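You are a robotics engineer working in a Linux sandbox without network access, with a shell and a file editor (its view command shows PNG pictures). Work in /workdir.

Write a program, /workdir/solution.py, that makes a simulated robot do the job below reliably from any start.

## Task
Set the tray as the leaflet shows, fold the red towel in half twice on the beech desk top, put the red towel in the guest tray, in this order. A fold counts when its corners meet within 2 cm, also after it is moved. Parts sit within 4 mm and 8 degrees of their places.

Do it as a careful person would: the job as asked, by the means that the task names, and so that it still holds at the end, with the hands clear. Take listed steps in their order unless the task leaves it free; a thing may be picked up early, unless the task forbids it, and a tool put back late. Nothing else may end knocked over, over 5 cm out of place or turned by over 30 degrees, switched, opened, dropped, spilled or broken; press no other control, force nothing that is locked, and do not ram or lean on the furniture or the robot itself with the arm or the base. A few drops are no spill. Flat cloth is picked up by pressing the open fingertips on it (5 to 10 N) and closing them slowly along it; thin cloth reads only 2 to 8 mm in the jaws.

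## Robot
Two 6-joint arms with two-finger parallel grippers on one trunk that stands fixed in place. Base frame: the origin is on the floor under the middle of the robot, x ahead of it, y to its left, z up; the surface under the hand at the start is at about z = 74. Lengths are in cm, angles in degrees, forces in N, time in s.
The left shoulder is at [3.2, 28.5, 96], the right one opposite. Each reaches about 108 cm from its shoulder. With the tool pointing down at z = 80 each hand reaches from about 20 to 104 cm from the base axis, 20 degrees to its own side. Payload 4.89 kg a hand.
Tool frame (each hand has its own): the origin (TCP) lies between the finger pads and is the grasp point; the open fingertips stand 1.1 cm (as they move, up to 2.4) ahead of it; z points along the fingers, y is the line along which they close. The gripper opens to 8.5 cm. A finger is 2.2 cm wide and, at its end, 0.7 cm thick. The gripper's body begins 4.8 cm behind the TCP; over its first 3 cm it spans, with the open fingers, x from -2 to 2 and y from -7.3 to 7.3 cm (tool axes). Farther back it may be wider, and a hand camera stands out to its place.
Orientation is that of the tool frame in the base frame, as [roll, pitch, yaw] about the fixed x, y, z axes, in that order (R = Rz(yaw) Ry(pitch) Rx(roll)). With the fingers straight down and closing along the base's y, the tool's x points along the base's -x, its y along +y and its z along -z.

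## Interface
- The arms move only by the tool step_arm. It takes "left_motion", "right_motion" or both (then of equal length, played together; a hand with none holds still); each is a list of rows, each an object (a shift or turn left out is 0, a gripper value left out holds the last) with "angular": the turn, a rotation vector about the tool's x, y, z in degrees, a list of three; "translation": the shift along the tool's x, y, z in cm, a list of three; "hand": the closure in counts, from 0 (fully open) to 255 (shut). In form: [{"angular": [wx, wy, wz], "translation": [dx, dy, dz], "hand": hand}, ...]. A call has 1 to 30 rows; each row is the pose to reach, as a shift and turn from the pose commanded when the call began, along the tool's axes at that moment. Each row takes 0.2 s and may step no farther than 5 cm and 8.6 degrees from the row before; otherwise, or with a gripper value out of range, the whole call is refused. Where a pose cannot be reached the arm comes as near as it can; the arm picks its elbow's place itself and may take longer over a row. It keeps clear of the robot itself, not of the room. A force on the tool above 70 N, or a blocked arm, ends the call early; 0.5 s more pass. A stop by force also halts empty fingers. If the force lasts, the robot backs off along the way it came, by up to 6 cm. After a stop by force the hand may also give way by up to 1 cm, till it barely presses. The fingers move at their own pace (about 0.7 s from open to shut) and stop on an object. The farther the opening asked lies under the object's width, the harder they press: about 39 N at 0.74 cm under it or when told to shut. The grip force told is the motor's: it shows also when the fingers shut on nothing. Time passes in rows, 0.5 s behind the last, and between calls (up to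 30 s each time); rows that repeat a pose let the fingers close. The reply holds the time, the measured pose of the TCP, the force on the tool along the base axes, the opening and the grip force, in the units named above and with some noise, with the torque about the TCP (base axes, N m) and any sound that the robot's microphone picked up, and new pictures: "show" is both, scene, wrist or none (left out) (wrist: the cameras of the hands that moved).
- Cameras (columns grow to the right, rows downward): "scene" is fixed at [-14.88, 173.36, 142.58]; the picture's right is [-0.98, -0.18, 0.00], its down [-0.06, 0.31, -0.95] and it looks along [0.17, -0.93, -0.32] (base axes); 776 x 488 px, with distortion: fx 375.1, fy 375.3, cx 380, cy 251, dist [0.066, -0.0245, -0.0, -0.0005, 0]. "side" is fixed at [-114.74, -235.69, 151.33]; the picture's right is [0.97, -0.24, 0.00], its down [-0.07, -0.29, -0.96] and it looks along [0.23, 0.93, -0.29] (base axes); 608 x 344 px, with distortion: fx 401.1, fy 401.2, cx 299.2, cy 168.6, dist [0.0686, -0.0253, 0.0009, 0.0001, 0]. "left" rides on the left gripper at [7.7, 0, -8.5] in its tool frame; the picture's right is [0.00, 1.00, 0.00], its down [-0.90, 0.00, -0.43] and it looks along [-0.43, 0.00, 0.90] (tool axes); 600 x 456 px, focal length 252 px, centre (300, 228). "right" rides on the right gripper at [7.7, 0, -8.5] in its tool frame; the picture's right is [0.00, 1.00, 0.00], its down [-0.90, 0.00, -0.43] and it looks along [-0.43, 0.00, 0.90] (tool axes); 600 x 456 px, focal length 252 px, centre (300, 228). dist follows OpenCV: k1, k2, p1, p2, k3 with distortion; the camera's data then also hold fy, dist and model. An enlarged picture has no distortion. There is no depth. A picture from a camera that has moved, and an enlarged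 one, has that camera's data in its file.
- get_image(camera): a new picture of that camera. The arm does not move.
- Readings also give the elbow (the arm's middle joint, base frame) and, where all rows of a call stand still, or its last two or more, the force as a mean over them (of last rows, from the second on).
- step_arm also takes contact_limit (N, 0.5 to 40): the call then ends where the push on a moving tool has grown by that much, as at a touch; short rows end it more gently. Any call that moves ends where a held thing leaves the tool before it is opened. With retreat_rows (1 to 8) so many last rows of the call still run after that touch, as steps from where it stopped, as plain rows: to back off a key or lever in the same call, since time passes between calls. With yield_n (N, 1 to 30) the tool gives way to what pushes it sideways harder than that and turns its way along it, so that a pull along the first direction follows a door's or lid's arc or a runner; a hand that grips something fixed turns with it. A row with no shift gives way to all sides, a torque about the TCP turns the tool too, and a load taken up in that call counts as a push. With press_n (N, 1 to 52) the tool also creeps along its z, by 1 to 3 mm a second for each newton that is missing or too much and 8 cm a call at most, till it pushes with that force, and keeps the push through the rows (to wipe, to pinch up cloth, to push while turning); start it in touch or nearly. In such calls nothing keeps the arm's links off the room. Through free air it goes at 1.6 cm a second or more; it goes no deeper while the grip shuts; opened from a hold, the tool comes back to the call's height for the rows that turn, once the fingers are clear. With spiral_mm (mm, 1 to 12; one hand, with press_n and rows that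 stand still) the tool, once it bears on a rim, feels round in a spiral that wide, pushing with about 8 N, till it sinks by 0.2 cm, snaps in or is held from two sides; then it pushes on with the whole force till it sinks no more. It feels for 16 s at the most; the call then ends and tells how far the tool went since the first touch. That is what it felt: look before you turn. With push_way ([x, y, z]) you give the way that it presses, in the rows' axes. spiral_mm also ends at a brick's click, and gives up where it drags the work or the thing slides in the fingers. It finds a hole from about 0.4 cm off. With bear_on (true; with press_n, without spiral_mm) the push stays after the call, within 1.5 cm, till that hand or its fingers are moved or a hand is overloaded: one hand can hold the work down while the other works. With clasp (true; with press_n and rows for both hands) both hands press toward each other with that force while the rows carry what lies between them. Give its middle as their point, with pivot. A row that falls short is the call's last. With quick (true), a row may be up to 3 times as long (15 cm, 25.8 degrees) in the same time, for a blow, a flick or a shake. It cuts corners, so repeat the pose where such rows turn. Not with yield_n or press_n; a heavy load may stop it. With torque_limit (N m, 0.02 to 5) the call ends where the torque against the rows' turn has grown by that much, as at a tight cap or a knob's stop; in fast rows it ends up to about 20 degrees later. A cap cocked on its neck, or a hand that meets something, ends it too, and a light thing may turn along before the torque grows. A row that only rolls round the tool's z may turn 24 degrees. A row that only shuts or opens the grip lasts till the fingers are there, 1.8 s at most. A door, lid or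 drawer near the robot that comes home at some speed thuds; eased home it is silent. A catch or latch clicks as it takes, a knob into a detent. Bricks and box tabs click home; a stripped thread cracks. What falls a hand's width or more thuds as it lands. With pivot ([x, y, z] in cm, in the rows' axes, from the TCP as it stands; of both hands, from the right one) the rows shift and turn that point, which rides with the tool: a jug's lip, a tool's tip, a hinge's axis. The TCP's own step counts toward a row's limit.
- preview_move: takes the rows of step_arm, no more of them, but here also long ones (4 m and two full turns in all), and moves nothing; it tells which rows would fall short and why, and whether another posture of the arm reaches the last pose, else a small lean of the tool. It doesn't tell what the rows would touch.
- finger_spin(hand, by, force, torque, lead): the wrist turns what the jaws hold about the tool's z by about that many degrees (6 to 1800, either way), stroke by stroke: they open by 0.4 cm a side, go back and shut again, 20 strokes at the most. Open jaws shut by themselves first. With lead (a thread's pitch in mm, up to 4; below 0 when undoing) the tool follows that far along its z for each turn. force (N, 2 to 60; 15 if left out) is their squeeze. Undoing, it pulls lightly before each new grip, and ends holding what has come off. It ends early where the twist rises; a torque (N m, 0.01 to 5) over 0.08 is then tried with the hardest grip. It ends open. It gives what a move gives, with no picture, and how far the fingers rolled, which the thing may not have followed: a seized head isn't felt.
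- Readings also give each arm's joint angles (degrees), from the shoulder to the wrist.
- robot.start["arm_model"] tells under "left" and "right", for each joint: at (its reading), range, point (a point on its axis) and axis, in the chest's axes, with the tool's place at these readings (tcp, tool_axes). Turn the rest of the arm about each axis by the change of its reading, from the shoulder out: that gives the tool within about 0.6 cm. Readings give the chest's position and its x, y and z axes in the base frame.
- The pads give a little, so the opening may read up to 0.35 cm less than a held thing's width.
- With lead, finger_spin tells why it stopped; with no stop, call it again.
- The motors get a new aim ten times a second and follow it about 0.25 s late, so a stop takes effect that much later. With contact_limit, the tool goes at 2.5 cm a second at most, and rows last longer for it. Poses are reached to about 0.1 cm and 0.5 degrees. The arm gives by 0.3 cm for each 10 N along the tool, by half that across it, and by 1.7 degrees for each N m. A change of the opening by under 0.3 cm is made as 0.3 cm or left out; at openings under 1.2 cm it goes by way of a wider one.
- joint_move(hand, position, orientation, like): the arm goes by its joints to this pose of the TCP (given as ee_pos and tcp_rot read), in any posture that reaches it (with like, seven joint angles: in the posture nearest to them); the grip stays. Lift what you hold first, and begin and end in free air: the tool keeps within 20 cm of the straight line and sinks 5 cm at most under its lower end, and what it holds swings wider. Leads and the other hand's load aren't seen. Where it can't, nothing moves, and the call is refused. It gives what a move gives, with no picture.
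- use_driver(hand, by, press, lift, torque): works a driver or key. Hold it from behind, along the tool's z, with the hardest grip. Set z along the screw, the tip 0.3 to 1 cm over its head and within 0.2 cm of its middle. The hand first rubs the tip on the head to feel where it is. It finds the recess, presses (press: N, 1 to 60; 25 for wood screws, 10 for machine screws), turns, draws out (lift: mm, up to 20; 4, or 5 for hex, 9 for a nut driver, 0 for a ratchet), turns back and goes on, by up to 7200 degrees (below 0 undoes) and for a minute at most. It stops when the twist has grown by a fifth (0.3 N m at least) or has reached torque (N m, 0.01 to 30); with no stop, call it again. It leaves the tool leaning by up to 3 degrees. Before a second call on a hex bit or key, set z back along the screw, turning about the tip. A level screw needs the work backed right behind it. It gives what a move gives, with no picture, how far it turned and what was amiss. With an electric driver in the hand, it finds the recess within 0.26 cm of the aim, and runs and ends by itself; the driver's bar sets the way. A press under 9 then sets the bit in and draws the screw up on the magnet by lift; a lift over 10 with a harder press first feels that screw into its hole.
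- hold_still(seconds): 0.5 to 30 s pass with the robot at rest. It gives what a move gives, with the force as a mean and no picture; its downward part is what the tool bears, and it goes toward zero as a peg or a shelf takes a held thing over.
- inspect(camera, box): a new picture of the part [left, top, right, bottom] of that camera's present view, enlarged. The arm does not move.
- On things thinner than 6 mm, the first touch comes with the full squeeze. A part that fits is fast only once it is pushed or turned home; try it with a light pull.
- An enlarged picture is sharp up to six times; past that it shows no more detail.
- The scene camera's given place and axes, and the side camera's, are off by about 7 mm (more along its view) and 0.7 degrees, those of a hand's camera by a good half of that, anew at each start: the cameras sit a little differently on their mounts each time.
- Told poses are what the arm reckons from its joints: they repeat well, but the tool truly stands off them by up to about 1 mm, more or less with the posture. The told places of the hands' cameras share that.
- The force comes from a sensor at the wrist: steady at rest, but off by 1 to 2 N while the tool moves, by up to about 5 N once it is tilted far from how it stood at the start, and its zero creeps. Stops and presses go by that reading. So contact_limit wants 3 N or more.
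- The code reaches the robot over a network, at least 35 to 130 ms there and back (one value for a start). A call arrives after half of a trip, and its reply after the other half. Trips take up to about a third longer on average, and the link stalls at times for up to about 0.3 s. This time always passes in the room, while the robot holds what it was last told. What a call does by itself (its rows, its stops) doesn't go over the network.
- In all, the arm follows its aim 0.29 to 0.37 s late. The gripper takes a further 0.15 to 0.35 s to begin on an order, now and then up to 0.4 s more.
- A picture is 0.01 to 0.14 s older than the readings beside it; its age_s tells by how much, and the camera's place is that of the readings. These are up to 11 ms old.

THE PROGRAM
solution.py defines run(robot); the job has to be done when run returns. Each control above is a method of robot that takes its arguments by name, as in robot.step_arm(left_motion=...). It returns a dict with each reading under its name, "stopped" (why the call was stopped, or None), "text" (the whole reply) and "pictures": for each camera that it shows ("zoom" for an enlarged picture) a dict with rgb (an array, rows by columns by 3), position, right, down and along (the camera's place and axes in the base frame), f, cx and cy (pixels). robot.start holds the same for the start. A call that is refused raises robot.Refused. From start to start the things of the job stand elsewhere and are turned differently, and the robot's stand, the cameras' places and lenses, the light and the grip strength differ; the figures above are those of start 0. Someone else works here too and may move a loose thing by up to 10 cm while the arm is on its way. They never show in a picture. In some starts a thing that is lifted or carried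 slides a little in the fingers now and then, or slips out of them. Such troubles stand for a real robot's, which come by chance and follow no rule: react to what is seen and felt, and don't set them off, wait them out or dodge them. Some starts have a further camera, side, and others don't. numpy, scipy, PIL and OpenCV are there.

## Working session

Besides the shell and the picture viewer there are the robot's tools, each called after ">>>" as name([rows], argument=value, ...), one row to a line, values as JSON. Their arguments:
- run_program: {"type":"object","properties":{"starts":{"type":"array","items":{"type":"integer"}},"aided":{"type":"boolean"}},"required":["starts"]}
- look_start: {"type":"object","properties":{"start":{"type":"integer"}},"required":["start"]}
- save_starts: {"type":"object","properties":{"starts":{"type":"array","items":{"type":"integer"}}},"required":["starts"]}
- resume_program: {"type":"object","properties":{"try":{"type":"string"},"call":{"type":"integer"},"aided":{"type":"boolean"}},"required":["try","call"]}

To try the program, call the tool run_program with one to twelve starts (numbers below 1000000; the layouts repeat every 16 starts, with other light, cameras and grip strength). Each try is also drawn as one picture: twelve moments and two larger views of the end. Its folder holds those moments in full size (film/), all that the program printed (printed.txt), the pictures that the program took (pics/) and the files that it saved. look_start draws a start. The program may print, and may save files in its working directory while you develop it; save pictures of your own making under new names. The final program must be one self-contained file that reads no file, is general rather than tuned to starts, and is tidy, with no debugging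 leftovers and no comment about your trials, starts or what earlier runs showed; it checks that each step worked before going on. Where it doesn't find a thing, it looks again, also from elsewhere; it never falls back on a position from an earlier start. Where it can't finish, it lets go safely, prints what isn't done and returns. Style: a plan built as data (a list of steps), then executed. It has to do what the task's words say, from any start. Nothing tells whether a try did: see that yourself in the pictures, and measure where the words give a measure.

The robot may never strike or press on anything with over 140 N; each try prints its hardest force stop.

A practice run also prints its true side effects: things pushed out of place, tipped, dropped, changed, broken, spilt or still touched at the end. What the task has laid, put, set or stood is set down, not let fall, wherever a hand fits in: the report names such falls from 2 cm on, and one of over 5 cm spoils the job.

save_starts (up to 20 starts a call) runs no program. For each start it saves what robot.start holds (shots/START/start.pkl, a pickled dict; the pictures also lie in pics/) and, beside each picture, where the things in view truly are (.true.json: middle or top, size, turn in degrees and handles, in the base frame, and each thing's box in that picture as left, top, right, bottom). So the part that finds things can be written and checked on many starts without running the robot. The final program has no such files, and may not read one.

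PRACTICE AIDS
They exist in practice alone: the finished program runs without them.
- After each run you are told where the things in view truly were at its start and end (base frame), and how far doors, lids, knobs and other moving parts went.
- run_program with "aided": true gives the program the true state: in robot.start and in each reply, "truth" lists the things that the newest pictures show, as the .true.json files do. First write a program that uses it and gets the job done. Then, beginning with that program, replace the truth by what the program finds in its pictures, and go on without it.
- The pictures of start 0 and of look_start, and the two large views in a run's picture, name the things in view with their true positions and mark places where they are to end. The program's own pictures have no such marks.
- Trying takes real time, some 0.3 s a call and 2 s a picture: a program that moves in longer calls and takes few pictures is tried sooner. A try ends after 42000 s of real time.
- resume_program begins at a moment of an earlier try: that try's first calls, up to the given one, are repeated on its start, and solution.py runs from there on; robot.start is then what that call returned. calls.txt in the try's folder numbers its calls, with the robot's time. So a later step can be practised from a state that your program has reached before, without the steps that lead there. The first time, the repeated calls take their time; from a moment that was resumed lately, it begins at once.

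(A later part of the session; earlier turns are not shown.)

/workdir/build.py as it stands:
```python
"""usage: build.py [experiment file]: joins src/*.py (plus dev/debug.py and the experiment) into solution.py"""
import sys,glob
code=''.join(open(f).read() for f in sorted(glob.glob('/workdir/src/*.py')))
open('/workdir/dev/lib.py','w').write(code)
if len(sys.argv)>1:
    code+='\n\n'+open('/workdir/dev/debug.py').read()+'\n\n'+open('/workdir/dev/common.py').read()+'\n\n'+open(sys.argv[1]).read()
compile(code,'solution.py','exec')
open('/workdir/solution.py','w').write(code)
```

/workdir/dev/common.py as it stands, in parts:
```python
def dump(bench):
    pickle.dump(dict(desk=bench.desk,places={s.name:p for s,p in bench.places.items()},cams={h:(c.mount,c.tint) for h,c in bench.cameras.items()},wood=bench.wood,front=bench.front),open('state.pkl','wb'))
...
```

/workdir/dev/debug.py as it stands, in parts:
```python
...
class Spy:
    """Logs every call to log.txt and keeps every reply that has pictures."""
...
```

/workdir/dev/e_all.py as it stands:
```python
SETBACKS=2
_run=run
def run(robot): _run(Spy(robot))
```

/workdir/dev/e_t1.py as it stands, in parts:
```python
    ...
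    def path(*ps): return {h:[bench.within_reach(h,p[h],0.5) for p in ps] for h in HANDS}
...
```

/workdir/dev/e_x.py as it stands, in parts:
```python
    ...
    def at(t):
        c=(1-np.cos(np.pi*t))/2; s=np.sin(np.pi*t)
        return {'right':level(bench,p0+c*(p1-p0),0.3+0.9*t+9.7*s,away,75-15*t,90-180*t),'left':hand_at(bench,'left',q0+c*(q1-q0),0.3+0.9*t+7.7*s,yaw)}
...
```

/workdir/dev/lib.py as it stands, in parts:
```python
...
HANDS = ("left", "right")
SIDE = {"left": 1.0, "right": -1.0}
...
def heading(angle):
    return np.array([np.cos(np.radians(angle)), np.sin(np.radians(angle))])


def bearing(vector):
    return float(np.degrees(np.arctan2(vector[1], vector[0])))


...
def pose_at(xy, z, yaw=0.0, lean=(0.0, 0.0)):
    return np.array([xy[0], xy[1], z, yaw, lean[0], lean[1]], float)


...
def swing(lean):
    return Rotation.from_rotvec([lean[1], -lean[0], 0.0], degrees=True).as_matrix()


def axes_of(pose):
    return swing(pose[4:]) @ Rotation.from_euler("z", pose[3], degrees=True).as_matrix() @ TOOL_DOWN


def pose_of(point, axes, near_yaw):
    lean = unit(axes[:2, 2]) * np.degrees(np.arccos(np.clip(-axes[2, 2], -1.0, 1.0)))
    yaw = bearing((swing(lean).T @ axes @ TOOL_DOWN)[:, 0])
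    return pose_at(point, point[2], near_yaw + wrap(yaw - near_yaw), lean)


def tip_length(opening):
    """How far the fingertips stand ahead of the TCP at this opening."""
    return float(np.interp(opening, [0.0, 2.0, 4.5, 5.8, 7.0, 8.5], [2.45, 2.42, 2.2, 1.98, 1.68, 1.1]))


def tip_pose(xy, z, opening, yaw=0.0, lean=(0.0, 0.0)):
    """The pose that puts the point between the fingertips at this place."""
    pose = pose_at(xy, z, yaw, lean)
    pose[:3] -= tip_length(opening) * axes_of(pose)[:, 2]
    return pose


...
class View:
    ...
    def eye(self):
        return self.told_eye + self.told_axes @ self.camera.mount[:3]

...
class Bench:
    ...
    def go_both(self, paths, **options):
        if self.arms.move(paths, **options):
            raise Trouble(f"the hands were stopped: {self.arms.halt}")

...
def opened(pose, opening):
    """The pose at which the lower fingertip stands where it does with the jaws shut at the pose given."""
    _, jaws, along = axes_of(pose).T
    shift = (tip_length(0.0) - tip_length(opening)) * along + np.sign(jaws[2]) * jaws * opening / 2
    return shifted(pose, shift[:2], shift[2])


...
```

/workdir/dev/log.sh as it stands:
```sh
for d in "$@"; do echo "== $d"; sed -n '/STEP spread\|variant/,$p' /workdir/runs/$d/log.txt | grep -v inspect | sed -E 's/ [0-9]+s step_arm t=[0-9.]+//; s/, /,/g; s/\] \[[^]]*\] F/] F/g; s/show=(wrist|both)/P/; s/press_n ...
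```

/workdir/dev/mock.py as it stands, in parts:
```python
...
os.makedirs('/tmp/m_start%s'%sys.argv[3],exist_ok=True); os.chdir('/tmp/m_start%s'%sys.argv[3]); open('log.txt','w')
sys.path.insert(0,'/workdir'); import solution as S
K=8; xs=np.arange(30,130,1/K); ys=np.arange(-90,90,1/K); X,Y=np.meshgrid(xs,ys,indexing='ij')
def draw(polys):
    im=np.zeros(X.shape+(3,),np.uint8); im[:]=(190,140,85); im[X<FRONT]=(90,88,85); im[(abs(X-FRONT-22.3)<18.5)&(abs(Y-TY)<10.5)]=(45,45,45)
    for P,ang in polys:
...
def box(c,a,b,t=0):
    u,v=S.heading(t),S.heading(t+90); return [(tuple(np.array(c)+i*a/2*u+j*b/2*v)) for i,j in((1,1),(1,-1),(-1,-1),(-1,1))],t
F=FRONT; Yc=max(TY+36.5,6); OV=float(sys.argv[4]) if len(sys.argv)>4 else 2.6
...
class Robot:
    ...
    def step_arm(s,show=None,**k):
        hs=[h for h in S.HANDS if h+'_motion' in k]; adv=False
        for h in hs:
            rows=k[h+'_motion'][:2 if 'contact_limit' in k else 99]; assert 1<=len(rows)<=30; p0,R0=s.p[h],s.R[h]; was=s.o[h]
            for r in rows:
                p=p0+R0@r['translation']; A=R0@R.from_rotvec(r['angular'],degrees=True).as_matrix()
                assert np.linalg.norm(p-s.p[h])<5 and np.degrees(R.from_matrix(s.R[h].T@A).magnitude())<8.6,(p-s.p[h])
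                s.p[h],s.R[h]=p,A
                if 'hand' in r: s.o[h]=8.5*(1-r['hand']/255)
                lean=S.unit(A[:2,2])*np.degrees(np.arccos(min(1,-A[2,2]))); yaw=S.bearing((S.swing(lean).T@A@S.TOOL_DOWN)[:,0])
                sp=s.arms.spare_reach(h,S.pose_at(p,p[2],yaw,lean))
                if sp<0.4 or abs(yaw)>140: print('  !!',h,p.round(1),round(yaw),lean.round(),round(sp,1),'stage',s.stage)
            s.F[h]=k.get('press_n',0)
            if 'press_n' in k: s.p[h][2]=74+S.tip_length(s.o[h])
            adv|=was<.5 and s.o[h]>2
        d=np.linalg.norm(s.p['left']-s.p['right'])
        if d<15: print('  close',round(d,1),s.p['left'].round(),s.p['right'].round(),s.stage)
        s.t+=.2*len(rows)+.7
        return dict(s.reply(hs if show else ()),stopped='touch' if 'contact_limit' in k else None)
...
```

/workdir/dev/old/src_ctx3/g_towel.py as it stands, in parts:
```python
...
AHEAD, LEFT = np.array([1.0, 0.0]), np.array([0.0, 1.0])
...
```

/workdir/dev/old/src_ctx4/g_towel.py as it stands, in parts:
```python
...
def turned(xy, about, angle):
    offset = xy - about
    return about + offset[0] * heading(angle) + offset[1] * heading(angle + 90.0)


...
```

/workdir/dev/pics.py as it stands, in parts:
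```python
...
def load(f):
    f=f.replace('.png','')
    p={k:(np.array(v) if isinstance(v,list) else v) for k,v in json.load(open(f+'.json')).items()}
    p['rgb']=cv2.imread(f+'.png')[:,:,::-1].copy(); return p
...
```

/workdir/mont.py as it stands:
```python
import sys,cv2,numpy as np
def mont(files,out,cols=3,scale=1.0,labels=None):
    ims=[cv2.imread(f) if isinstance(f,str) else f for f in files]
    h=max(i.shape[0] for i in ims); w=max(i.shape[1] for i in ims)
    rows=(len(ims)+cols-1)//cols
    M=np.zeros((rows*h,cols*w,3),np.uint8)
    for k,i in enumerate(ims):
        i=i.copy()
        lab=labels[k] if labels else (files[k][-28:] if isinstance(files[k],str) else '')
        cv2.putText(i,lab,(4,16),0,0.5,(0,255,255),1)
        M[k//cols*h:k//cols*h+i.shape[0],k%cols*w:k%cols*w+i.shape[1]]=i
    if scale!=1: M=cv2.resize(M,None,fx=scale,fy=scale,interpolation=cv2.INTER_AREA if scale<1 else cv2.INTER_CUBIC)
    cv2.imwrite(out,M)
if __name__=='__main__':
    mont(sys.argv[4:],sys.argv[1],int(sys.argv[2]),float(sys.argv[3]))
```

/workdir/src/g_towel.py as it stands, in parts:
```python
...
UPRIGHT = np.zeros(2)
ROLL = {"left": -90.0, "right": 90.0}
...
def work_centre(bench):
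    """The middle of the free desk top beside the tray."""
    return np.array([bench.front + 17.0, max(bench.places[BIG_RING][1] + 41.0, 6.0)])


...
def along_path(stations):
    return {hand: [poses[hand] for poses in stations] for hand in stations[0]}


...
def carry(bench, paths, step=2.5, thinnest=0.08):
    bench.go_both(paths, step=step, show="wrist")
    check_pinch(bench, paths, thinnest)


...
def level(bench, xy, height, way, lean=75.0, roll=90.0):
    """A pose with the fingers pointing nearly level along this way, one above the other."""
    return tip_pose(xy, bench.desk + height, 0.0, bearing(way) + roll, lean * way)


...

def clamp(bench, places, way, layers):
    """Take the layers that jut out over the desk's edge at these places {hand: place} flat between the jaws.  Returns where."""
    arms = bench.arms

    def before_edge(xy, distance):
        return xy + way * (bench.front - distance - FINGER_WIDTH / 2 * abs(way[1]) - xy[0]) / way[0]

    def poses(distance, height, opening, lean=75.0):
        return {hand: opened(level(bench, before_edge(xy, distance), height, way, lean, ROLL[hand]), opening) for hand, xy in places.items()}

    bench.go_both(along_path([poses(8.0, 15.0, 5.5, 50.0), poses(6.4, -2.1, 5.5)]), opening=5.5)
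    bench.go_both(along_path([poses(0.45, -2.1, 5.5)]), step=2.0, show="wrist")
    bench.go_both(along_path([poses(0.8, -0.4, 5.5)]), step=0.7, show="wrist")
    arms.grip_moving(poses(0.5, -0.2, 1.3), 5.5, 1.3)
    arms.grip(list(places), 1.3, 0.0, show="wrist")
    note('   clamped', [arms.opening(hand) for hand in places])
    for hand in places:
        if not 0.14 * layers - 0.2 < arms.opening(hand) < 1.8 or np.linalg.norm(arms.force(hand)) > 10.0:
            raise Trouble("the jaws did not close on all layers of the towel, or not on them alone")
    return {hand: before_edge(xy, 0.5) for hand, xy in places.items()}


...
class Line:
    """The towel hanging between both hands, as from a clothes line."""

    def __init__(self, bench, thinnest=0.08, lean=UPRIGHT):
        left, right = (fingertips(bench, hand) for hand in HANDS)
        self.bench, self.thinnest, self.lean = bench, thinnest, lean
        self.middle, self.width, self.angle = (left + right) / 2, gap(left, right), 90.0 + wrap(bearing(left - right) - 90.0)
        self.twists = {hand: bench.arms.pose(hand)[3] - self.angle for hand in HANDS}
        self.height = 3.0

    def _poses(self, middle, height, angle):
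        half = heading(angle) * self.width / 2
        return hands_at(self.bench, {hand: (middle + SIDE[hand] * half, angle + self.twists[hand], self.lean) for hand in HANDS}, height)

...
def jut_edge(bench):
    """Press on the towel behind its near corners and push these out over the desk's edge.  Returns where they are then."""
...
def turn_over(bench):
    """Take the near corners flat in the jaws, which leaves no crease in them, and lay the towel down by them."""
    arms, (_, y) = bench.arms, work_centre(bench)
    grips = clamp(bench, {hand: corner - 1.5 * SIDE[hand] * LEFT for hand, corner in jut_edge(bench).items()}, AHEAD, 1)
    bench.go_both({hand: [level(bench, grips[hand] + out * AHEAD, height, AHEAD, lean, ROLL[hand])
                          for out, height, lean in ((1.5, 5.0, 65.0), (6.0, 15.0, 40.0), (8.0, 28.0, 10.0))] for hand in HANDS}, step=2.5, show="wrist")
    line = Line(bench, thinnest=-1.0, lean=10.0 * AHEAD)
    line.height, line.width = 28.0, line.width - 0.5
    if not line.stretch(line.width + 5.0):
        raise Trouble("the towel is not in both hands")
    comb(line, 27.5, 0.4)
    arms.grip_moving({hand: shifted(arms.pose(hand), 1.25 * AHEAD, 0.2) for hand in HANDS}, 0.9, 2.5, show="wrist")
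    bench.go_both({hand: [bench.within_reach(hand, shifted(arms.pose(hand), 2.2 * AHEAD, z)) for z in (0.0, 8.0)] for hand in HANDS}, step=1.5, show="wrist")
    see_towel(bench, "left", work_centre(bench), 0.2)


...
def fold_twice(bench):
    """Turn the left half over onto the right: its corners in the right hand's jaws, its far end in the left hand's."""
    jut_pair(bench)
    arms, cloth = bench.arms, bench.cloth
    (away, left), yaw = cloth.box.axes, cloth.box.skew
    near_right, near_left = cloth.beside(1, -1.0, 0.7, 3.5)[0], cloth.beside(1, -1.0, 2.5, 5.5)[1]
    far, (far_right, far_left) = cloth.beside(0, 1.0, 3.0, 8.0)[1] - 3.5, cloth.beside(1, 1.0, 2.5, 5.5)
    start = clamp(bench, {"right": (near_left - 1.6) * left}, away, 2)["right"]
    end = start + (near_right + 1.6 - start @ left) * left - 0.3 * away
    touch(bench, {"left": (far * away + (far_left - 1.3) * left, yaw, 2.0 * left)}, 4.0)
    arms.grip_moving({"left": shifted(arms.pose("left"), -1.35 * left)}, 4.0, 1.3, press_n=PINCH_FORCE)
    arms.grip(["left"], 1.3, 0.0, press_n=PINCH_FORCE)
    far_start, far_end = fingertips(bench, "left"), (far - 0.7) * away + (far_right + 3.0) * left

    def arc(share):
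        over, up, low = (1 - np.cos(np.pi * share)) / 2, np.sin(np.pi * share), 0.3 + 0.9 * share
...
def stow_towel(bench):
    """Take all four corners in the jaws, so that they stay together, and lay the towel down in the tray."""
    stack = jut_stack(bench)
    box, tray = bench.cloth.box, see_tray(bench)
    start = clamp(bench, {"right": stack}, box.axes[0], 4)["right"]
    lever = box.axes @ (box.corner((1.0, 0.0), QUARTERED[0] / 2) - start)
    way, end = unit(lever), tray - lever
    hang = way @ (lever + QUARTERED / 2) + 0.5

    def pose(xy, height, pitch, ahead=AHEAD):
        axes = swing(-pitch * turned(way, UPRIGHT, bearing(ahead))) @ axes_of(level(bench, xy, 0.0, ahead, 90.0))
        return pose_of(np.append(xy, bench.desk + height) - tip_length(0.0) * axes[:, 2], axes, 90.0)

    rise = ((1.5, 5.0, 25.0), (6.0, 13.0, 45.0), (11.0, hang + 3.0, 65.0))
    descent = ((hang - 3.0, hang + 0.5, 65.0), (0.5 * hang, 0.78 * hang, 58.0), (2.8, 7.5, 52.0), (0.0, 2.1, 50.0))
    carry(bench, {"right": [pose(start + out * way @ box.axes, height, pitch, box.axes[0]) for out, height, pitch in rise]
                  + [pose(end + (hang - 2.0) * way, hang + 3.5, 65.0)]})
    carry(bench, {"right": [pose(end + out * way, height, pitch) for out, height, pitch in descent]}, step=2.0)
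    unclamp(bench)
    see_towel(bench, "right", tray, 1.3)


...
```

>>> run_program(starts=[52,53,55,56,57,58], aided=true)

```text
start 52: the program ran to its end; ended at 321 s after 134 calls; force stops 0; side effects: none; picture: runs/033_start52/film.png
truly, at the start (base frame, cm): clay cup middle [89.7, -16.5, 77.6], turned 9.0 degrees; tea strainer middle [76.1, -21.8, 76.4], turned -131.0 degrees; clay lid middle [64.5, -9.8, 75.5], turned 168.0 degrees; sugar pot middle [78.2, -13.1, 76.8], turned -149.0 degrees; red towel middle [78.2, 17.1, 75.7], its own corners [[71.7, 15.3, 74.1], [76.5, 7.4, 74.1], [88.9, 26.3, 74.1], [73.6, 33.4, 74.1]], 36% lying open; beech desk top top [87.8, -6.0, 74.0], turned -90.0 degrees; guest tray top [74.0, -40.5, 74.5], turned -90.0 degrees
truly, at the end (base frame, cm): clay cup middle [92.1, -44.9, 78.1], turned 9.0 degrees; tea strainer middle [92.0, -44.9, 80.1], turned -151.0 degrees; clay lid middle [92.1, -44.9, 83.4], turned 168.0 degrees; sugar pot middle [92.1, -35.4, 77.3], turned -147.0 degrees; red towel middle [67.8, 6.4, 74.0], its own corners [[55.2, -13.5, 72.7], [82.1, -12.8, 74.1], [81.0, 25.4, 74.8], [54.6, 25.7, 72.0]], 94% lying open; beech desk top top [87.8, -6.0, 74.0], turned -90.0 degrees; guest tray top [74.0, -40.5, 74.5], turned -90.0 degrees; guest tray middle [79.6, -40.5, 75.0], turned -90.0 degrees
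once more: the right hand was stopped: stopped in row 3 (right hand): the held thing left the tool; the commanded pose is now the measured one
setback in 'spread the towel out': the towel is not in the right hand
setback in 'smooth its corners': the hands were stopped: it fell short
setback in 'smooth its corners': the hands were stopped: it fell short
not done: smooth its corners; fold it in half; fold it in half again; lay it in the tray

start 53: the program ran to its end; ended at 398 s after 152 calls; force stops 0; side effects: none; picture: runs/033_start53/film.png
truly, at the start (base frame, cm): clay cup middle [84.5, -23.9, 77.6], turned -34.0 degrees; tea strainer middle [74.6, -9.5, 76.4], turned -85.0 degrees; clay lid middle [71.9, -18.9, 75.5], turned 94.0 degrees; sugar pot middle [83.0, -13.6, 76.8], turned 22.0 degrees; red towel middle [81.9, 25.1, 75.9], its own corners [[73.5, 22.8, 74.1], [80.5, 15.5, 74.1], [90.8, 37.2, 74.1], [75.0, 34.7, 75.5]], 31% lying open; beech desk top top [87.8, -6.0, 74.0], turned -90.0 degrees; guest tray top [74.0, -40.5, 74.5], turned -90.0 degrees; guest tray middle [79.6, -40.5, 75.0], turned -90.0 degrees
truly, at the end (base frame, cm): clay cup middle [92.1, -45.0, 78.1], turned -24.0 degrees; tea strainer middle [92.2, -45.0, 80.1], turned -85.0 degrees; clay lid middle [92.2, -45.1, 83.4], turned 94.0 degrees; sugar pot middle [92.0, -35.5, 77.3], turned 27.0 degrees; red towel middle [68.3, 6.1, 74.1], its own corners [[55.3, -13.8, 73.1], [81.6, -13.1, 74.3], [82.6, 25.3, 74.6], [55.4, 25.6, 73.9]], 96% lying open; beech desk top top [87.8, -6.0, 74.0], turned -90.0 degrees; guest tray top [74.0, -40.5, 74.5], turned -90.0 degrees; guest tray middle [79.6, -40.5, 75.0], turned -90.0 degrees
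setback in 'smooth its corners': the hands were stopped: it fell short
setback in 'smooth its corners': the hands were stopped: it fell short
setback in 'smooth its corners': the hands were stopped: it fell short
not done: smooth its corners; fold it in half; fold it in half again; lay it in the tray

start 55: the program ran to its end; ended at 300 s after 122 calls; force stops 0; side effects: none; picture: runs/033_start55/film.png
truly, at the start (base frame, cm): clay cup middle [77.9, -9.0, 77.6], turned 172.0 degrees; tea strainer middle [74.5, 1.8, 76.4], turned -169.0 degrees; clay lid middle [67.6, -20.4, 75.5], turned 95.0 degrees; sugar pot middle [86.2, -10.3, 76.8], turned 37.0 degrees; red towel middle [77.7, 31.7, 75.9], its own corners [[68.5, 29.3, 74.4], [75.3, 21.2, 74.1], [89.0, 43.5, 74.1], [72.0, 47.5, 74.1]], 37% lying open; beech desk top top [87.8, -1.0, 74.0], turned -90.0 degrees; guest tray top [74.0, -35.5, 74.5], turned -90.0 degrees
truly, at the end (base frame, cm): clay cup middle [92.1, -40.0, 78.1], turned 175.0 degrees; tea strainer middle [92.1, -40.0, 80.1], turned -169.0 degrees; clay lid middle [92.2, -40.0, 83.4], turned 95.0 degrees; sugar pot middle [92.0, -30.4, 77.3], turned 42.0 degrees; red towel middle [68.1, 5.7, 74.0], its own corners [[55.3, -13.6, 72.5], [81.4, -14.1, 74.1], [82.1, 24.9, 74.5], [55.1, 25.8, 73.5]], 94% lying open; beech desk top top [87.8, -1.0, 74.0], turned -90.0 degrees; guest tray top [74.0, -35.5, 74.5], turned -90.0 degrees; guest tray middle [79.6, -35.5, 75.0], turned -90.0 degrees
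once more: the clay cup is not where it was
setback in 'smooth its corners': the hands were stopped: it fell short
setback in 'smooth its corners': the hands were stopped: it fell short
setback in 'smooth its corners': the hands were stopped: it fell short
not done: smooth its corners; fold it in half; fold it in half again; lay it in the tray

start 56: the program ran to its end; ended at 292 s after 120 calls; force stops 0; side effects: none; picture: runs/033_start56/film.png
truly, at the start (base frame, cm): clay cup middle [91.0, -14.1, 77.6], turned 164.0 degrees; tea strainer middle [88.6, -4.6, 76.4], turned 30.0 degrees; clay lid middle [71.3, -16.0, 75.5], turned 136.0 degrees; sugar pot middle [73.3, 1.9, 76.8], turned 103.0 degrees; red towel middle [74.4, 28.1, 75.7], its own corners [[67.5, 28.3, 74.1], [70.7, 19.8, 74.1], [87.4, 37.3, 74.1], [75.8, 44.7, 74.1]], 36% lying open; beech desk top top [87.8, -1.0, 74.0], turned -90.0 degrees; guest tray top [74.0, -35.5, 74.5], turned -90.0 degrees; guest tray middle [79.6, -35.5, 75.0], turned -90.0 degrees
truly, at the end (base frame, cm): clay cup middle [92.1, -40.1, 78.1], turned -176.0 degrees; tea strainer middle [92.0, -40.1, 80.1], turned 30.0 degrees; clay lid middle [92.1, -40.1, 83.4], turned 136.0 degrees; sugar pot middle [92.0, -30.6, 77.3], turned 108.0 degrees; red towel middle [68.3, 6.3, 74.0], its own corners [[55.7, -13.6, 72.9], [81.6, -13.1, 74.1], [81.7, 26.0, 74.1], [55.1, 25.1, 72.6]], 96% lying open; beech desk top top [87.8, -1.0, 74.0], turned -90.0 degrees; guest tray top [74.0, -35.5, 74.5], turned -90.0 degrees; guest tray middle [79.6, -35.5, 75.0], turned -90.0 degrees
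setback in 'smooth its corners': the hands were stopped: it fell short
setback in 'smooth its corners': the hands were stopped: it fell short
setback in 'smooth its corners': the hands were stopped: it fell short
not done: smooth its corners; fold it in half; fold it in half again; lay it in the tray

start 57: the program ran to its end; ended at 284 s after 121 calls; force stops 0; side effects: none; picture: runs/033_start57/film.png
truly, at the start (base frame, cm): clay cup middle [91.6, -14.2, 77.6], turned 56.0 degrees; tea strainer middle [82.6, -15.1, 76.4], turned -84.0 degrees; clay lid middle [78.0, -4.6, 75.5], turned -129.0 degrees; sugar pot middle [77.2, -24.0, 76.8], turned -35.0 degrees; red towel middle [81.0, 28.9, 75.7], its own corners [[74.4, 28.2, 74.1], [77.7, 18.9, 74.1], [90.4, 40.5, 74.1], [75.4, 32.6, 74.9]], 30% lying open; beech desk top top [87.8, -6.0, 74.0], turned -90.0 degrees; guest tray top [74.0, -40.5, 74.5], turned -90.0 degrees; guest tray middle [79.6, -40.5, 75.0], turned -90.0 degrees
truly, at the end (base frame, cm): clay cup middle [92.0, -44.9, 78.1], turned 56.0 degrees; tea strainer middle [92.0, -44.8, 80.1], turned -83.0 degrees; clay lid middle [92.1, -44.7, 83.4], turned -129.0 degrees; sugar pot middle [92.0, -35.5, 77.3], turned -30.0 degrees; red towel middle [68.0, 6.0, 74.0], its own corners [[55.7, -13.6, 72.3], [81.7, -13.4, 74.2], [81.8, 25.5, 74.5], [55.3, 25.4, 74.1]], 95% lying open; beech desk top top [87.8, -6.0, 74.0], turned -90.0 degrees; guest tray top [74.0, -40.5, 74.5], turned -90.0 degrees; guest tray middle [79.6, -40.5, 75.0], turned -90.0 degrees
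setback in 'smooth its corners': the hands were stopped: it fell short
setback in 'smooth its corners': the hands were stopped: it fell short
setback in 'smooth its corners': the hands were stopped: it fell short
not done: smooth its corners; fold it in half; fold it in half again; lay it in the tray

start 58: the program ran to its end; ended at 338 s after 133 calls; force stops 0; side effects: none; picture: runs/033_start58/film.png
truly, at the start (base frame, cm): clay cup middle [79.5, -14.2, 77.6], turned -123.0 degrees; tea strainer middle [90.8, -11.9, 76.4], turned -154.0 degrees; clay lid middle [67.1, -9.8, 75.5], turned 21.0 degrees; sugar pot middle [75.7, -23.7, 76.8], turned 76.0 degrees; red towel middle [81.2, 21.5, 75.9], its own corners [[73.9, 20.5, 74.2], [78.0, 11.7, 74.1], [95.3, 33.2, 74.1], [76.6, 25.1, 74.6]], 32% lying open; beech desk top top [87.8, -6.0, 74.0], turned -90.0 degrees; guest tray top [74.0, -40.5, 74.5], turned -90.0 degrees; guest tray middle [79.6, -40.5, 75.0], turned -90.0 degrees
truly, at the end (base frame, cm): clay cup middle [92.1, -45.0, 78.1], turned -123.0 degrees; tea strainer middle [92.1, -45.0, 80.1], turned -154.0 degrees; clay lid middle [92.2, -45.1, 83.4], turned 21.0 degrees; sugar pot middle [92.1, -35.5, 77.3], turned 80.0 degrees; red towel middle [68.0, 6.1, 74.0], its own corners [[54.9, -13.8, 72.9], [81.4, -12.8, 74.7], [82.2, 25.3, 74.4], [54.9, 25.4, 74.7]], 96% lying open; beech desk top top [87.8, -6.0, 74.0], turned -90.0 degrees; guest tray top [74.0, -40.5, 74.5], turned -90.0 degrees; guest tray middle [79.6, -40.5, 75.0], turned -90.0 degrees
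setback in 'smooth its corners': the hands were stopped: it fell short
setback in 'smooth its corners': the hands were stopped: it fell short
setback in 'smooth its corners': the hands were stopped: it fell short
not done: smooth its corners; fold it in half; fold it in half again; lay it in the tray
```

```bash
cd /workdir; sed -n '/STEP smooth/,/SETBACK/p' runs/033_start56/log.txt | head -14 | sed -E 's/ [0-9]+s step_arm t=[0-9.]+//; s/, /,/g' | cut -c1-600; for d in runs/033_start*; do grep -m1 -B1 "SETBACK the hands" $d/log.txt | head -1 | sed -E 's/ [0-9]+s step_arm t=[0-9.]+//; s/, /,/g; s/ F\[[^]]*\]//g' | cut -c1-420; done; cat dev/e_prev.py | head -40
```

```text
STEP smooth its corners
#87 | l12 [69.55,23.33,77.14] [179.7,0.0,175.3] F[0.8,0.6,0.7] o4.04 | r12 [66.7,-8.83,77.12] [-179.9,-0.3,175.1] F[0.2,1.3,0.2] o4.00 show=wrist
   touch left [69.5 23.3] changed 0.01
   touch right [66.8 -8.9] changed 0.01
#88 | l4 [69.56,23.33,76.35] [179.7,0.1,175.3] F[-0.3,0.8,4.1] o4.04 | r4 [66.74,-8.82,76.38] [-179.8,-0.1,175.1] F[-0.3,0.8,5.9] o4.00 press_n=7.0
#89 | l4 [69.57,23.33,76.34] [179.7,0.1,175.3] F[-1.6,1.2,7.2] o4.04 | r4 [66.74,-8.81,76.37] [-179.8,-0.1,175.1] F[-1.3,0.6,7.0] o4.00 press_n=7.0
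#90 | l12 [59.45,22.23,76.32] [-180.0,0.1,179.7] F[2.3,1.7,6.8] o4.04 | r12 [59.54,-10.17,76.39] [179.9,0.2,179.8] F[2.6,1.1,5.9] o4.00 press_n=6.0 show=wrist
      towel [[55.5,-13.7,73.4],[82.0,-13.0,74.1],[82.0,25.8,74.1],[55.3,25.2,73.1]] 0.98 75.1
#91 | l5 [59.27,22.25,85.06] [-179.7,-0.1,179.7] F[0.4,0.7,0.4] o4.04 | r5 [59.33,-10.22,85.11] [179.8,-0.1,179.7] F[0.4,0.9,0.3] o4.00 
#92 | l19 [49.47,24.05,80.38] [112.9,0.1,90.1] F[0.5,0.0,-0.4] o5.52 | r19 [49.38,-12.19,79.55] [-111.4,0.0,-89.7] F[1.4,-0.7,-1.3] o5.48  TEXT left hand out of reach,approached as far as the arm can: row 17 (row 17: joint 4 at its end (1 is at the shoulder); short by 0.7 cm and 1.0 degrees)
SETBACK the hands were stopped: it fell short
STEP smooth its corners
#99 | l11 [59.75,22.23,77.07] [179.8,-0.3,179.6] F[0.3,0.6,1.0] o4.04 | r11 [59.45,-10.48,77.05] [180.0,0.0,179.2] F[-0.2,1.1,0.4] o3.96 show=wrist
   touch left [59.8 22.3] changed 0.04
#118 | l19 [49.57,23.82,80.24] [112.5,-0.1,89.7] o5.47 | r19 [49.52,-11.84,79.58] [-111.4,0.0,-90.0] o5.51  TEXT left hand out of reach,approached as far as the arm can: row 17 (row 17: joint 4 at its end (1 is at the shoulder); short by 0.7 cm and 1.0 degrees)
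#111 | l19 [49.49,23.87,80.21] [112.5,0.1,90.5] o5.56 | r19 [49.44,-11.96,79.52] [-111.2,0.1,-89.7] o5.47  TEXT left hand out of reach,approached as far as the arm can: row 17 (row 17: joint 4 at its end (1 is at the shoulder); short by 0.6 cm and 1.0 degrees)
#96 | l19 [49.58,23.91,80.28] [112.7,0.0,90.4] o5.48 | r19 [49.45,-12.0,79.57] [-111.5,-0.1,-89.9] o5.52  TEXT left hand out of reach,approached as far as the arm can: row 17 (row 17: joint 4 at its end (1 is at the shoulder); short by 0.7 cm and 1.0 degrees)
#92 | l19 [49.47,24.05,80.38] [112.9,0.1,90.1] o5.52 | r19 [49.38,-12.19,79.55] [-111.4,0.0,-89.7] o5.48  TEXT left hand out of reach,approached as far as the arm can: row 17 (row 17: joint 4 at its end (1 is at the shoulder); short by 0.7 cm and 1.0 degrees)
#95 | l19 [49.49,24.16,80.49] [112.9,0.1,90.1] o5.55 | r19 [49.45,-12.23,79.47] [-111.2,0.3,-90.5] o5.48  TEXT left hand out of reach,approached as far as the arm can: row 17 (row 17: joint 4 at its end (1 is at the shoulder); short by 0.9 cm and 1.0 degrees)
#92 | l19 [49.58,24.02,80.3] [113.0,-0.3,90.0] o5.51 | r19 [49.53,-12.18,79.6] [-111.6,0.2,-90.0] o5.51  TEXT left hand out of reach,approached as far as the arm can: row 17 (row 17: joint 4 at its end (1 is at the shoulder); short by 0.7 cm and 1.0 degrees)
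def run(robot):
    raw=robot; robot=Spy(robot); bench=resume(robot,'/workdir/runs/015_start63'); arms=bench.arms; first=[1]
    def ok(poses):
        order=sorted(poses,key=lambda h:-poses[h][0]); rows={}
        for i,h in enumerate(order):
            a=arms.pose(h); p=poses[h]; away=shifted(p,(-4.0*i,14*SIDE[h]*i),8)
            rows[h]=[arms._row(a,q,3.0) for q in ((p,p,p) if i==0 else (a,away,p))]
        r=raw.preview_move(**{h+'_motion':x for h,x in rows.items()}); t=r['text']
        if first: first.pop(); print(list(r),t)
        if 'short' not in t: return '.'
        if len(first)==0 and not hasattr(ok,'s'): ok.s=1; print(t)
        return 'X' if 'other arm' in t else 'r'
    for far,y in (('right',-12),('right',4),('left',-4),('left',14)):
        near,=set(HANDS)-{far}
        for d in (13,15,17):
            s=''
            for fl in (0,10):
                for nl in (12,16,20,24,28,32):
                    s+=ok({far:tip_pose((82,y),74,0,0,(fl,0)),near:tip_pose((82-d,y),74,0,0,(nl,0))})
                s+=' '
            print('inline far',far,y,'d',d,s)
    for yaws in ((90,-90),(0,0),(45,-45),(-90,90)):
        for d in (13,15,17):
            print('side',yaws,d,''.join(ok({h:tip_pose((74,SIDE[h]*d/2),74,0,yw,(0,-SIDE[h]*l)) for h,yw in zip(HANDS,yaws)}) for l in (0,4,8,12,16)))
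    for h in HANDS:
        for y in (-15,0,15):
            print('level',h,y,[''.join(ok({h:tip_pose((57,y),74,0,yw,(l,0))}) for l in (45,60,75,90)) for yw in (-90,0,90)])
```

```bash
cd /workdir && python - <<'EOF'
import pickle,numpy as np
s=pickle.load(open('shots/0/start.pkl','rb'))
for h in ('left','right'):
    m=s['arm_model'][h]
    for k,v in m.items(): print(h,k,np.round(v,2).tolist() if not isinstance(v,str) else v)
import glob
for f in sorted(glob.glob('shots/*/start.pkl'))[:20]:
    s=pickle.load(open(f,'rb')); print(f.split('/')[1],s['chest position'],end='; ')
EOF
```

```text
left at [11.8, 3.54, 0.0, 100.15, 103.69, 90.03, 11.87]
left range [[-170.0, 170.0], [-95.0, 112.0], [0.0, 0.0], [2.0, 164.0], [-66.0, 273.0], [-170.0, 170.0], [-175.0, 175.0]]
left point [[6.0, 42.0, 0.0], [3.18, 28.49, 0.0], [3.18, 28.49, 0.0], [8.43, 40.78, 42.42], [45.71, 32.99, 33.14], [43.11, 20.56, 33.14], [52.9, 18.52, 23.14]]
left axis [[0.0, 0.0, -1.0], [0.2, 0.98, 0.0], [0.0, 0.0, 0.0], [0.2, 0.98, 0.0], [-0.2, -0.98, 0.0], [0.98, -0.2, 0.0], [-0.0, -0.0, 1.0]]Traceback (most recent call last):
  File "<stdin>", line 5, in <module>
    return _wrapfunc(a, 'round', decimals=decimals, out=out)
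    return _wrapit(obj, method, *args, **kwds)
    result = getattr(arr, method)(*args, **kwds)
numpy._core._exceptions._UFuncOutputCastingError: Cannot cast ufunc 'multiply' output from dtype('float64') to dtype('bool') with casting rule 'same_kind'
```

```bash
cd /workdir && python - <<'EOF'
import pickle,numpy as np,glob
s=pickle.load(open('shots/0/start.pkl','rb'))
for k,v in s['arm_model']['left'].items():
    if k not in('at','range','point','axis'): print(k,v)
print(s['arm_model']['right']['range'], s['arm_model']['right']['point'][:2], s['arm_model']['right']['at'])
for f in sorted(glob.glob('shots/*/start.pkl'))[:20]:
    s=pickle.load(open(f,'rb')); print(f.split('/')[1],s['chest position'],end='; ')
EOF
cat > dev/ik.py <<'EOF'
"""numeric IK on the arm model (dev only)"""
import numpy as np,pickle
from scipy.spatial.transform import Rotation as R
S0=pickle.load(open('/workdir/shots/0/start.pkl','rb'))
class Arm:
    def __init__(s,h):
        m=S0['arm_model'][h]; i=[0,1,3,4,5,6]; s.at=np.array(m['at'])[i]; s.rng=np.array(m['range'])[i]; s.pt=np.array(m['point'])[i]+S0['chest position']
        s.ax=np.array(m['axis'])[i]; s.ax/=np.linalg.norm(s.ax,axis=1)[:,None]; s.tcp=np.array(m['tcp'])+S0['chest position']; s.A=np.array(m['tool_axes']).T; s.q=s.at.copy()
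        u,_,v=np.linalg.svd(s.A); s.A=u@v
    def fk(s,q):
        M,t=np.eye(3),np.zeros(3); P=[];W=[]
        for a,p,d in zip(s.ax,s.pt,q-s.at):
            P.append(M@p+t); W.append(M@a); r=R.from_rotvec(a*d,degrees=True).as_matrix(); t=t+M@(p-r@p); M=M@r
        return M@s.tcp+t,M@s.A,np.array(P),np.array(W)
    def solve(s,p,A,n=30):
        for _ in range(n):
            x,B,P,W=s.fk(s.q); e=np.r_[p-x,30*R.from_matrix(A@B.T).as_rotvec()]
            if np.linalg.norm(e)<0.02: break
            J=np.r_[np.cross(W,x-P).T,30*W.T]; d=np.degrees(J.T@np.linalg.solve(J@J.T+0.5*np.eye(6),e)); s.q=s.q+d*min(1,15/np.abs(d).max())
        s.err=np.linalg.norm(e); s.margin=np.minimum(s.q-s.rng[:,0],s.rng[:,1]-s.q); s.P=P
        return s.q
EOF
cat > dev/t21.py <<'EOF'
from util import *
from ik import Arm
for x in (49.5,52,55.5):
  for lean,wy in ((75,0),(65,0),(55,0),(75,-20),(75,-35),(75,20)):
    out=[]
    for y in (12,16,19,22,25,28):
        a=Arm('left'); w=heading(wy); p0=pose_at((62,y),95,-90)
        p=tip_pose(np.array([57-(57-x-1.3),y])+0*w,71.9+2.7,5.5,wy-90,lean*w)
        for t in np.linspace(0,1,6):
            q=p0+t*(p-p0); a.solve(q[:3],axes_of(q))
        out.append('%4d/%4d'%(a.q[2],a.q[1]))
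    print(x,lean,wy,' '.join(out),a.q.round())
EOF
cd dev && python t21.py
```

```text
slides [False, False, False, False, False, False, False]
tcp [52.9, 18.52, 8.93]
tool_axes [[-1.0, -0.0012, -0.0001], [-0.0012, 1.0, 0.0005], [0.0001, 0.0005, -1.0]]
[[-170.0, 170.0], [-95.0, 112.0], [0.0, 0.0], [2.0, 164.0], [-66.0, 273.0], [-170.0, 170.0], [-175.0, 175.0]] [[6.0, -42.0, 0.0], [7.99, -28.34, 0.0]] [-8.28, 3.91, 0.0, 97.55, 101.44, 90.05, -8.36]
0 [-0.01, -0.02, 96.01]; 1 [0.0, 0.01, 96.01]; 10 [0.01, -0.0, 96.01]; 11 [-0.02, 0.0, 96.01]; 12 [-0.01, -0.0, 96.0]; 13 [0.0, 0.0, 96.01]; 14 [0.01, 0.02, 96.02]; 15 [0.0, -0.02, 96.01]; 2 [0.01, -0.03, 95.99]; 3 [-0.03, 0.01, 96.01]; 4 [0.01, -0.0, 96.01]; 5 [0.01, -0.02, 96.0]; 6 [0.0, -0.01, 95.99]; 7 [-0.01, 0.01, 96.01]; 8 [-0.01, 0.01, 96.0]; 9 [-0.02, 0.01, 95.98]; 49.5 75 0  123/  71  127/  72  130/  74  133/  76  135/  79  137/  81 [  2.  82. 137. 294.  92. -90.]
49.5 65 0  129/  63  133/  64  136/  66  138/  68  141/  71  143/  73 [  2.  74. 143. 282.  91. -89.]
49.5 55 0  133/  54  137/  55  140/  57  142/  58  145/  60  147/  63 [  1.  63. 148. 266.  91. -89.]
49.5 75 -20  130/  74  133/  77  136/  79  137/  82  139/  84  140/  86 [ -24.   87.  141.  297.   48. -104.]
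49.5 75 -35  132/  76  135/  78  137/  80  138/  81  140/  83  142/  83 [ -35.   84.  143.  278.   25. -126.]
49.5 75 20  115/  67  120/  68  122/  69  125/  71  128/  72  130/  74 [ 21.  74. 131. 275. 130. -77.]
52 75 0  121/  70  125/  71  128/  73  131/  75  133/  76  135/  78 [  2.  79. 135. 289.  91. -90.]
52 65 0  127/  62  131/  64  134/  65  136/  66  138/  68  140/  70 [  1.  71. 141. 276.  91. -89.]
52 55 0  130/  54  134/  55  137/  56  140/  57  142/  58  144/  60 [  1.  60. 145. 260.  91. -89.]
52 75 -20  128/  73  131/  75  133/  77  135/  78  137/  80  138/  82 [ -21.   82.  138.  291.   51. -103.]
52 75 -35  130/  74  132/  75  134/  77  136/  78  137/  79  139/  79 [ -32.   80.  139.  275.   28. -121.]
52 75 20  113/  68  117/  68  120/  69  123/  70  125/  71  128/  72 [ 20.  73. 128. 272. 128. -78.]
55.5 75 0  118/  69  122/  70  125/  71  127/  72  129/  74  131/  75 [  1.  76. 132. 282.  91. -90.]
55.5 65 0  123/  62  127/  63  130/  63  132/  64  135/  66  136/  67 [  1.  67. 137. 269.  91. -89.]
55.5 55 0  127/  54  131/  54  133/  55  136/  55  138/  56  140/  57 [  1.  58. 140. 253.  91. -89.]
55.5 75 -20  124/  71  128/  73  130/  74  131/  75  133/  76  134/  77 [ -18.   77.  134.  283.   53. -101.]
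55.5 75 -35  126/  72  128/  73  130/  73  131/  74  133/  74  134/  75 [ -28.   75.  134.  269.   31. -116.]
55.5 75 20  110/  68  114/  68  117/  69  119/  69  122/  70  124/  71 [ 18.  71. 125. 267. 126. -79.]
```

```bash
cd /workdir/dev && cat > t21.py <<'EOF'
from util import *
from ik import Arm
def q3(p,h='left'):
    a=Arm(h); p0=pose_at((62,p[1]),95,p[3])
    for t in np.linspace(0,1,6):
        q=p0+t*(p-p0); a.solve(q[:3],axes_of(q))
    return a.q
print(q3(pose_at((49.47,24.05),80.38,-90,(67.1,0))).round(1))
for back in (0.45,3.5,6.4):
  for lean,wy in ((75,0),(70,0),(65,0),(60,0),(75,-35),(75,-45),(75,20),(70,20),(70,30)):
    out=[]
    for y in (10,15,18,21,24):
        w=heading(wy); p=tip_pose(np.array([57.3-0.45-1.1*abs(w[1]),y])-(back-0.45)*w,71.9,0,wy-90,lean*w); p=opened(p,5.5); q=q3(p)
        out.append('%4d/%3d'%(q[3],q[4]))
    print(back,lean,wy,' '.join(out))
EOF
python t21.py
```

```text
[ 11.4  62.2 143.9 272.8 100.5 -85.5]
0.45 75 0  257/120  264/114  268/109  272/104  276/ 99
0.45 70 0  251/118  258/112  262/108  266/103  270/ 98
0.45 65 0  244/117  251/111  255/107  259/102  262/ 98
0.45 60 0  236/115  243/109  247/105  251/101  255/ 97
0.45 75 -35  269/ 64  272/ 55  273/ 49  273/ 44  272/ 38
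0.45 75 -45  265/ 48  266/ 40  265/ 35  263/ 30  259/ 26
0.45 75 20  237/146  246/142  251/139  256/135  261/131
0.45 70 20  230/143  239/139  244/136  249/133  254/129
0.45 70 30  212/152  223/149  230/147  236/144  242/141
3.5 75 0  260/122  268/116  272/111  277/106  281/100
3.5 70 0  253/121  261/114  266/110  270/105  275/ 99
3.5 65 0  246/119  254/113  259/108  263/104  268/ 98
3.5 60 0  239/116  247/111  251/107  256/102  260/ 98
3.5 75 -35  274/ 61  277/ 51  278/ 45  278/ 39  276/ 33
3.5 75 -45  269/ 45  269/ 36  267/ 31  263/ 26  257/ 21
3.5 75 20  236/149  246/145  251/142  257/138  262/134
3.5 70 20  228/146  238/142  244/139  250/136  255/132
3.5 70 30  207/154  220/152  227/149  234/147  241/144
6.4 75 0  262/125  271/118  276/113  281/107  286/101
6.4 70 0  256/123  264/116  270/112  275/106  280/100
6.4 65 0  249/121  257/115  263/110  268/105  273/ 99
6.4 60 0  241/118  250/113  255/108  260/104  265/ 99
6.4 75 -35  280/ 58  283/ 47  283/ 40  282/ 34  278/ 27
6.4 75 -45  273/ 41  272/ 31  268/ 26  261/ 21  250/ 17
6.4 75 20  234/152  245/148  251/145  257/142  263/138
6.4 70 20  226/148  237/145  243/142  250/139  256/135
6.4 70 30  202/156  215/154  223/152  231/150  238/147
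```

```bash
cd /workdir && python - <<'EOF'
p='/workdir/src/g_towel.py'; s=open(p).read()
def rep(a,b):
    global s
    assert s.count(a)==1,(s.count(a),a); s=s.replace(a,b)
rep('''def clamp(bench, places, way, layers):
    """Take the layers that jut out over the desk's edge at these places {hand: place} flat between the jaws.  Returns where."""
    arms = bench.arms

    def before_edge(xy, distance):
''','''def pitched(bench, hand, xy, height, way, pitch, toward):
    """The pose of a hand that pointed level along a way, once the direction "toward" has dipped by this angle."""
    axes = swing(-pitch * toward) @ axes_of(level(bench, xy, 0.0, way, 90.0, ROLL[hand]))
    return pose_of(np.append(xy, bench.desk + height) - tip_length(0.0) * axes[:, 2], axes, ROLL[hand])


def clamp(bench, places, layers):
    """Take the layers that jut out over the desk's edge flat between the jaws.  Places are {hand: (place, way)}.  Returns where."""
    arms = bench.arms

    def before_edge(xy, way, distance):
''')
rep('''        return {hand: opened(level(bench, before_edge(xy, distance), height, way, lean, ROLL[hand]), opening) for hand, xy in places.items()}

    bench.go_both(along_path([poses(8.0, 15.0, 5.5, 50.0), poses(6.4, -2.1, 5.5)]), opening=5.5)
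''','''        return {hand: opened(level(bench, before_edge(xy, way, distance), height, way, lean, ROLL[hand]), opening)
                for hand, (xy, way) in places.items()}

    bench.go_both(along_path([poses(7.0, 15.0, 5.5, 50.0), poses(5.5, -2.1, 5.5)]), opening=5.5)
''')
rep('''    return {hand: before_edge(xy, 0.5) for hand, xy in places.items()}''','''    return {hand: before_edge(*place, 0.5) for hand, place in places.items()}''')
rep('clamp(bench, {"right": (near_left - 1.6) * left}, away, 2)','clamp(bench, {"right": ((near_left - 1.6) * left, away)}, 2)')
rep('clamp(bench, {"right": stack}, box.axes[0], 4)','clamp(bench, {"right": (stack, box.axes[0])}, 4)')
rep('''        axes = swing(-pitch * turned(way, UPRIGHT, bearing(ahead))) @ axes_of(level(bench, xy, 0.0, ahead, 90.0))
        return pose_of(np.append(xy, bench.desk + height) - tip_length(0.0) * axes[:, 2], axes, 90.0)
''','''        return pitched(bench, "right", xy, height, ahead, pitch, turned(way, UPRIGHT, bearing(ahead)))
''')
a=s.index('    arms, (_, y) = bench.arms, work_centre(bench)\n    grips = clamp'); b=s.index('    line.height, line.width = 28.0')
s=s[:a]+'''    arms, ways = bench.arms, {hand: heading(15.0 * SIDE[hand]) for hand in HANDS}
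    grips = clamp(bench, {hand: (corner - 1.6 * SIDE[hand] * LEFT, ways[hand]) for hand, corner in jut_edge(bench).items()}, 1)
    rise = ((1.5, 5.0, 25.0), (6.0, 15.0, 50.0), (8.0, 28.0, 80.0))
    carry(bench, {hand: [pitched(bench, hand, grips[hand] + out * AHEAD, height, ways[hand], pitch, AHEAD) for out, height, pitch in rise]
                  for hand in HANDS}, thinnest=-1.0)
    line = Line(bench, -1.0, {hand: arms.pose(hand)[4:] for hand in HANDS})
'''+s[b:]
rep('''    def __init__(self, bench, thinnest=0.08, lean=UPRIGHT):''','''    def __init__(self, bench, thinnest=0.08, leans=None):''')
rep('''self.bench, self.thinnest, self.lean = bench, thinnest, lean''','''self.bench, self.thinnest, self.leans = bench, thinnest, leans or dict.fromkeys(HANDS, UPRIGHT)''')
rep('''angle + self.twists[hand], self.lean) for hand''','''angle + self.twists[hand], self.leans[hand]) for hand''')
open(p,'w').write(s)
p='dev/mock.py'; s=open(p).read()
rep("import solution as S\n","import solution as S\nsys.path.insert(0,'/workdir/dev'); from ik import Arm\nIK={h:Arm(h) for h in S.HANDS}; POSES=[]\n")
rep("            s.F[h]=k.get('press_n',0)\n","            if worst[0]<5: print('  joint',h,worst,S.Spy.me.n+1,s.stage)\n            s.F[h]=k.get('press_n',0)\n")
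rep("p0,R0=s.p[h],s.R[h]; was=s.o[h]","p0,R0=s.p[h],s.R[h]; was=s.o[h]; worst=(99,)")
rep("                if 'hand' in r:","                a=IK[h]; a.solve(p,A); worst=min(worst,(round(a.margin.min() if a.err<0.3 else -99,1),int(a.margin.argmin()),p.round(1).tolist()))\n                if 'hand' in r:")
rep("        d=np.linalg.norm(s.p['left']-s.p['right'])\n","        d=np.linalg.norm(s.p['left']-s.p['right']); POSES.append((S.Spy.me.n+1,{h:(s.p[h].copy(),s.R[h].copy(),s.o[h]) for h in S.HANDS}))\n")
s+="\npickle.dump(POSES,open('/workdir/dev/poses_%s.pkl'%sys.argv[3],'wb'))\n"
open(p,'w').write(s)
EOF
python build.py dev/e_all.py && python dev/mock.py 57.3 -40 1; python dev/mock.py 62.3 -30.5 2;  python dev/mock.py 57.3 -30.5 3; python dev/mock.py 62.3 -45.5 4; sed -n '/STEP smooth/,/STEP fold it in half$/p' /tmp/m_start1/log.txt | sed -E 's/ [0-9]+s step_arm t=[0-9.]+//; s/, /,/g; s/ F\[[^]]*\]//g; s/show=(wrist|both)/P/; s/press_n=/p/' | cut -c1-190 | sed -n 8,21p
```

```text
spread the towel out True 76
  joint left (np.float64(2.7), 3, [50.3, 22.7, 75.3]) 39 flat
  joint left (np.float64(3.8), 3, [52.0, 23.2, 75.3]) 40 flat
smooth its corners True 113
fold it in half True 140
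fold it in half again True 183
lay it in the tray True 225
spread the towel out True 76
smooth its corners True 113
fold it in half True 140
fold it in half again True 183
lay it in the tray True 224
spread the towel out True 76
  joint left (np.float64(2.7), 3, [50.3, 22.7, 75.3]) 39 flat
  joint left (np.float64(3.8), 3, [52.0, 23.2, 75.3]) 40 flat
smooth its corners True 113
fold it in half True 140
fold it in half again True 183
lay it in the tray True 224
spread the towel out True 76
smooth its corners True 113
fold it in half True 140
fold it in half again True 183
lay it in the tray True 225
#39 | l17 [50.31,22.71,75.33] [105.0,-0.0,105.0] o5.50 | r17 [50.3,-10.7,75.33] [-105.0,0.0,-105.0] o5.50 
#40 | l4 [55.36,24.06,75.27] [105.0,-0.0,105.0] o5.50 | r4 [55.36,-12.05,75.27] [-105.0,0.0,-105.0] o5.50 P
#41 | l4 [55.01,23.96,76.92] [105.0,-0.0,105.0] o5.50 | r4 [55.01,-11.96,76.92] [-105.0,0.0,-105.0] o5.50 P
#42 | l10 [54.41,23.8,75.16] [105.0,-0.0,105.0] o1.30 | r10 [54.41,-11.8,75.16] [-105.0,0.0,-105.0] o1.30 
#43 | l2 [54.41,23.8,75.16] [105.0,-0.0,105.0] o0.40 | r2 [54.41,-11.8,75.16] [-105.0,0.0,-105.0] o0.40 P
   clamped [0.4,0.4]
#44 | l14 [64.11,23.72,104.39] [169.7,-14.8,92.6] o0.40 | r14 [64.1,-11.72,104.39] [-169.7,-14.8,-92.6] o0.40 P
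#45 | l6 [64.11,24.55,104.39] [169.7,-14.8,92.6] o0.40 | r6 [64.1,-12.55,104.39] [-169.7,-14.8,-92.6] o0.40 contact_limit=3.0 STOP touch
   stretched to 38.4
#46 | l6 [51.89,24.2,104.6] [169.6,-14.7,92.7] o0.40 | r6 [51.89,-12.2,104.6] [-169.6,-14.7,-92.7] o0.40 P
#47 | l19 [84.4,24.2,77.03] [169.6,-14.8,92.7] o0.40 | r19 [84.41,-12.19,77.02] [-169.6,-14.8,-92.7] o0.40 P
#48 | l4 [85.65,24.2,77.23] [169.6,-14.8,92.7] o2.50 | r4 [85.66,-12.19,77.22] [-169.6,-14.8,-92.7] o2.50 P
#49 | l8 [87.85,24.2,85.23] [169.6,-14.8,92.7] o2.50 | r8 [87.86,-12.2,85.22] [-169.6,-14.8,-92.7] o2.50 P
#50 | l14 [74.3,6.02,112.01] [-180.0,-0.0,180.0] o8.50 | r14 [62.02,-42.02,102.0] [180.0,-0.0,-180.0] o8.50 P
```

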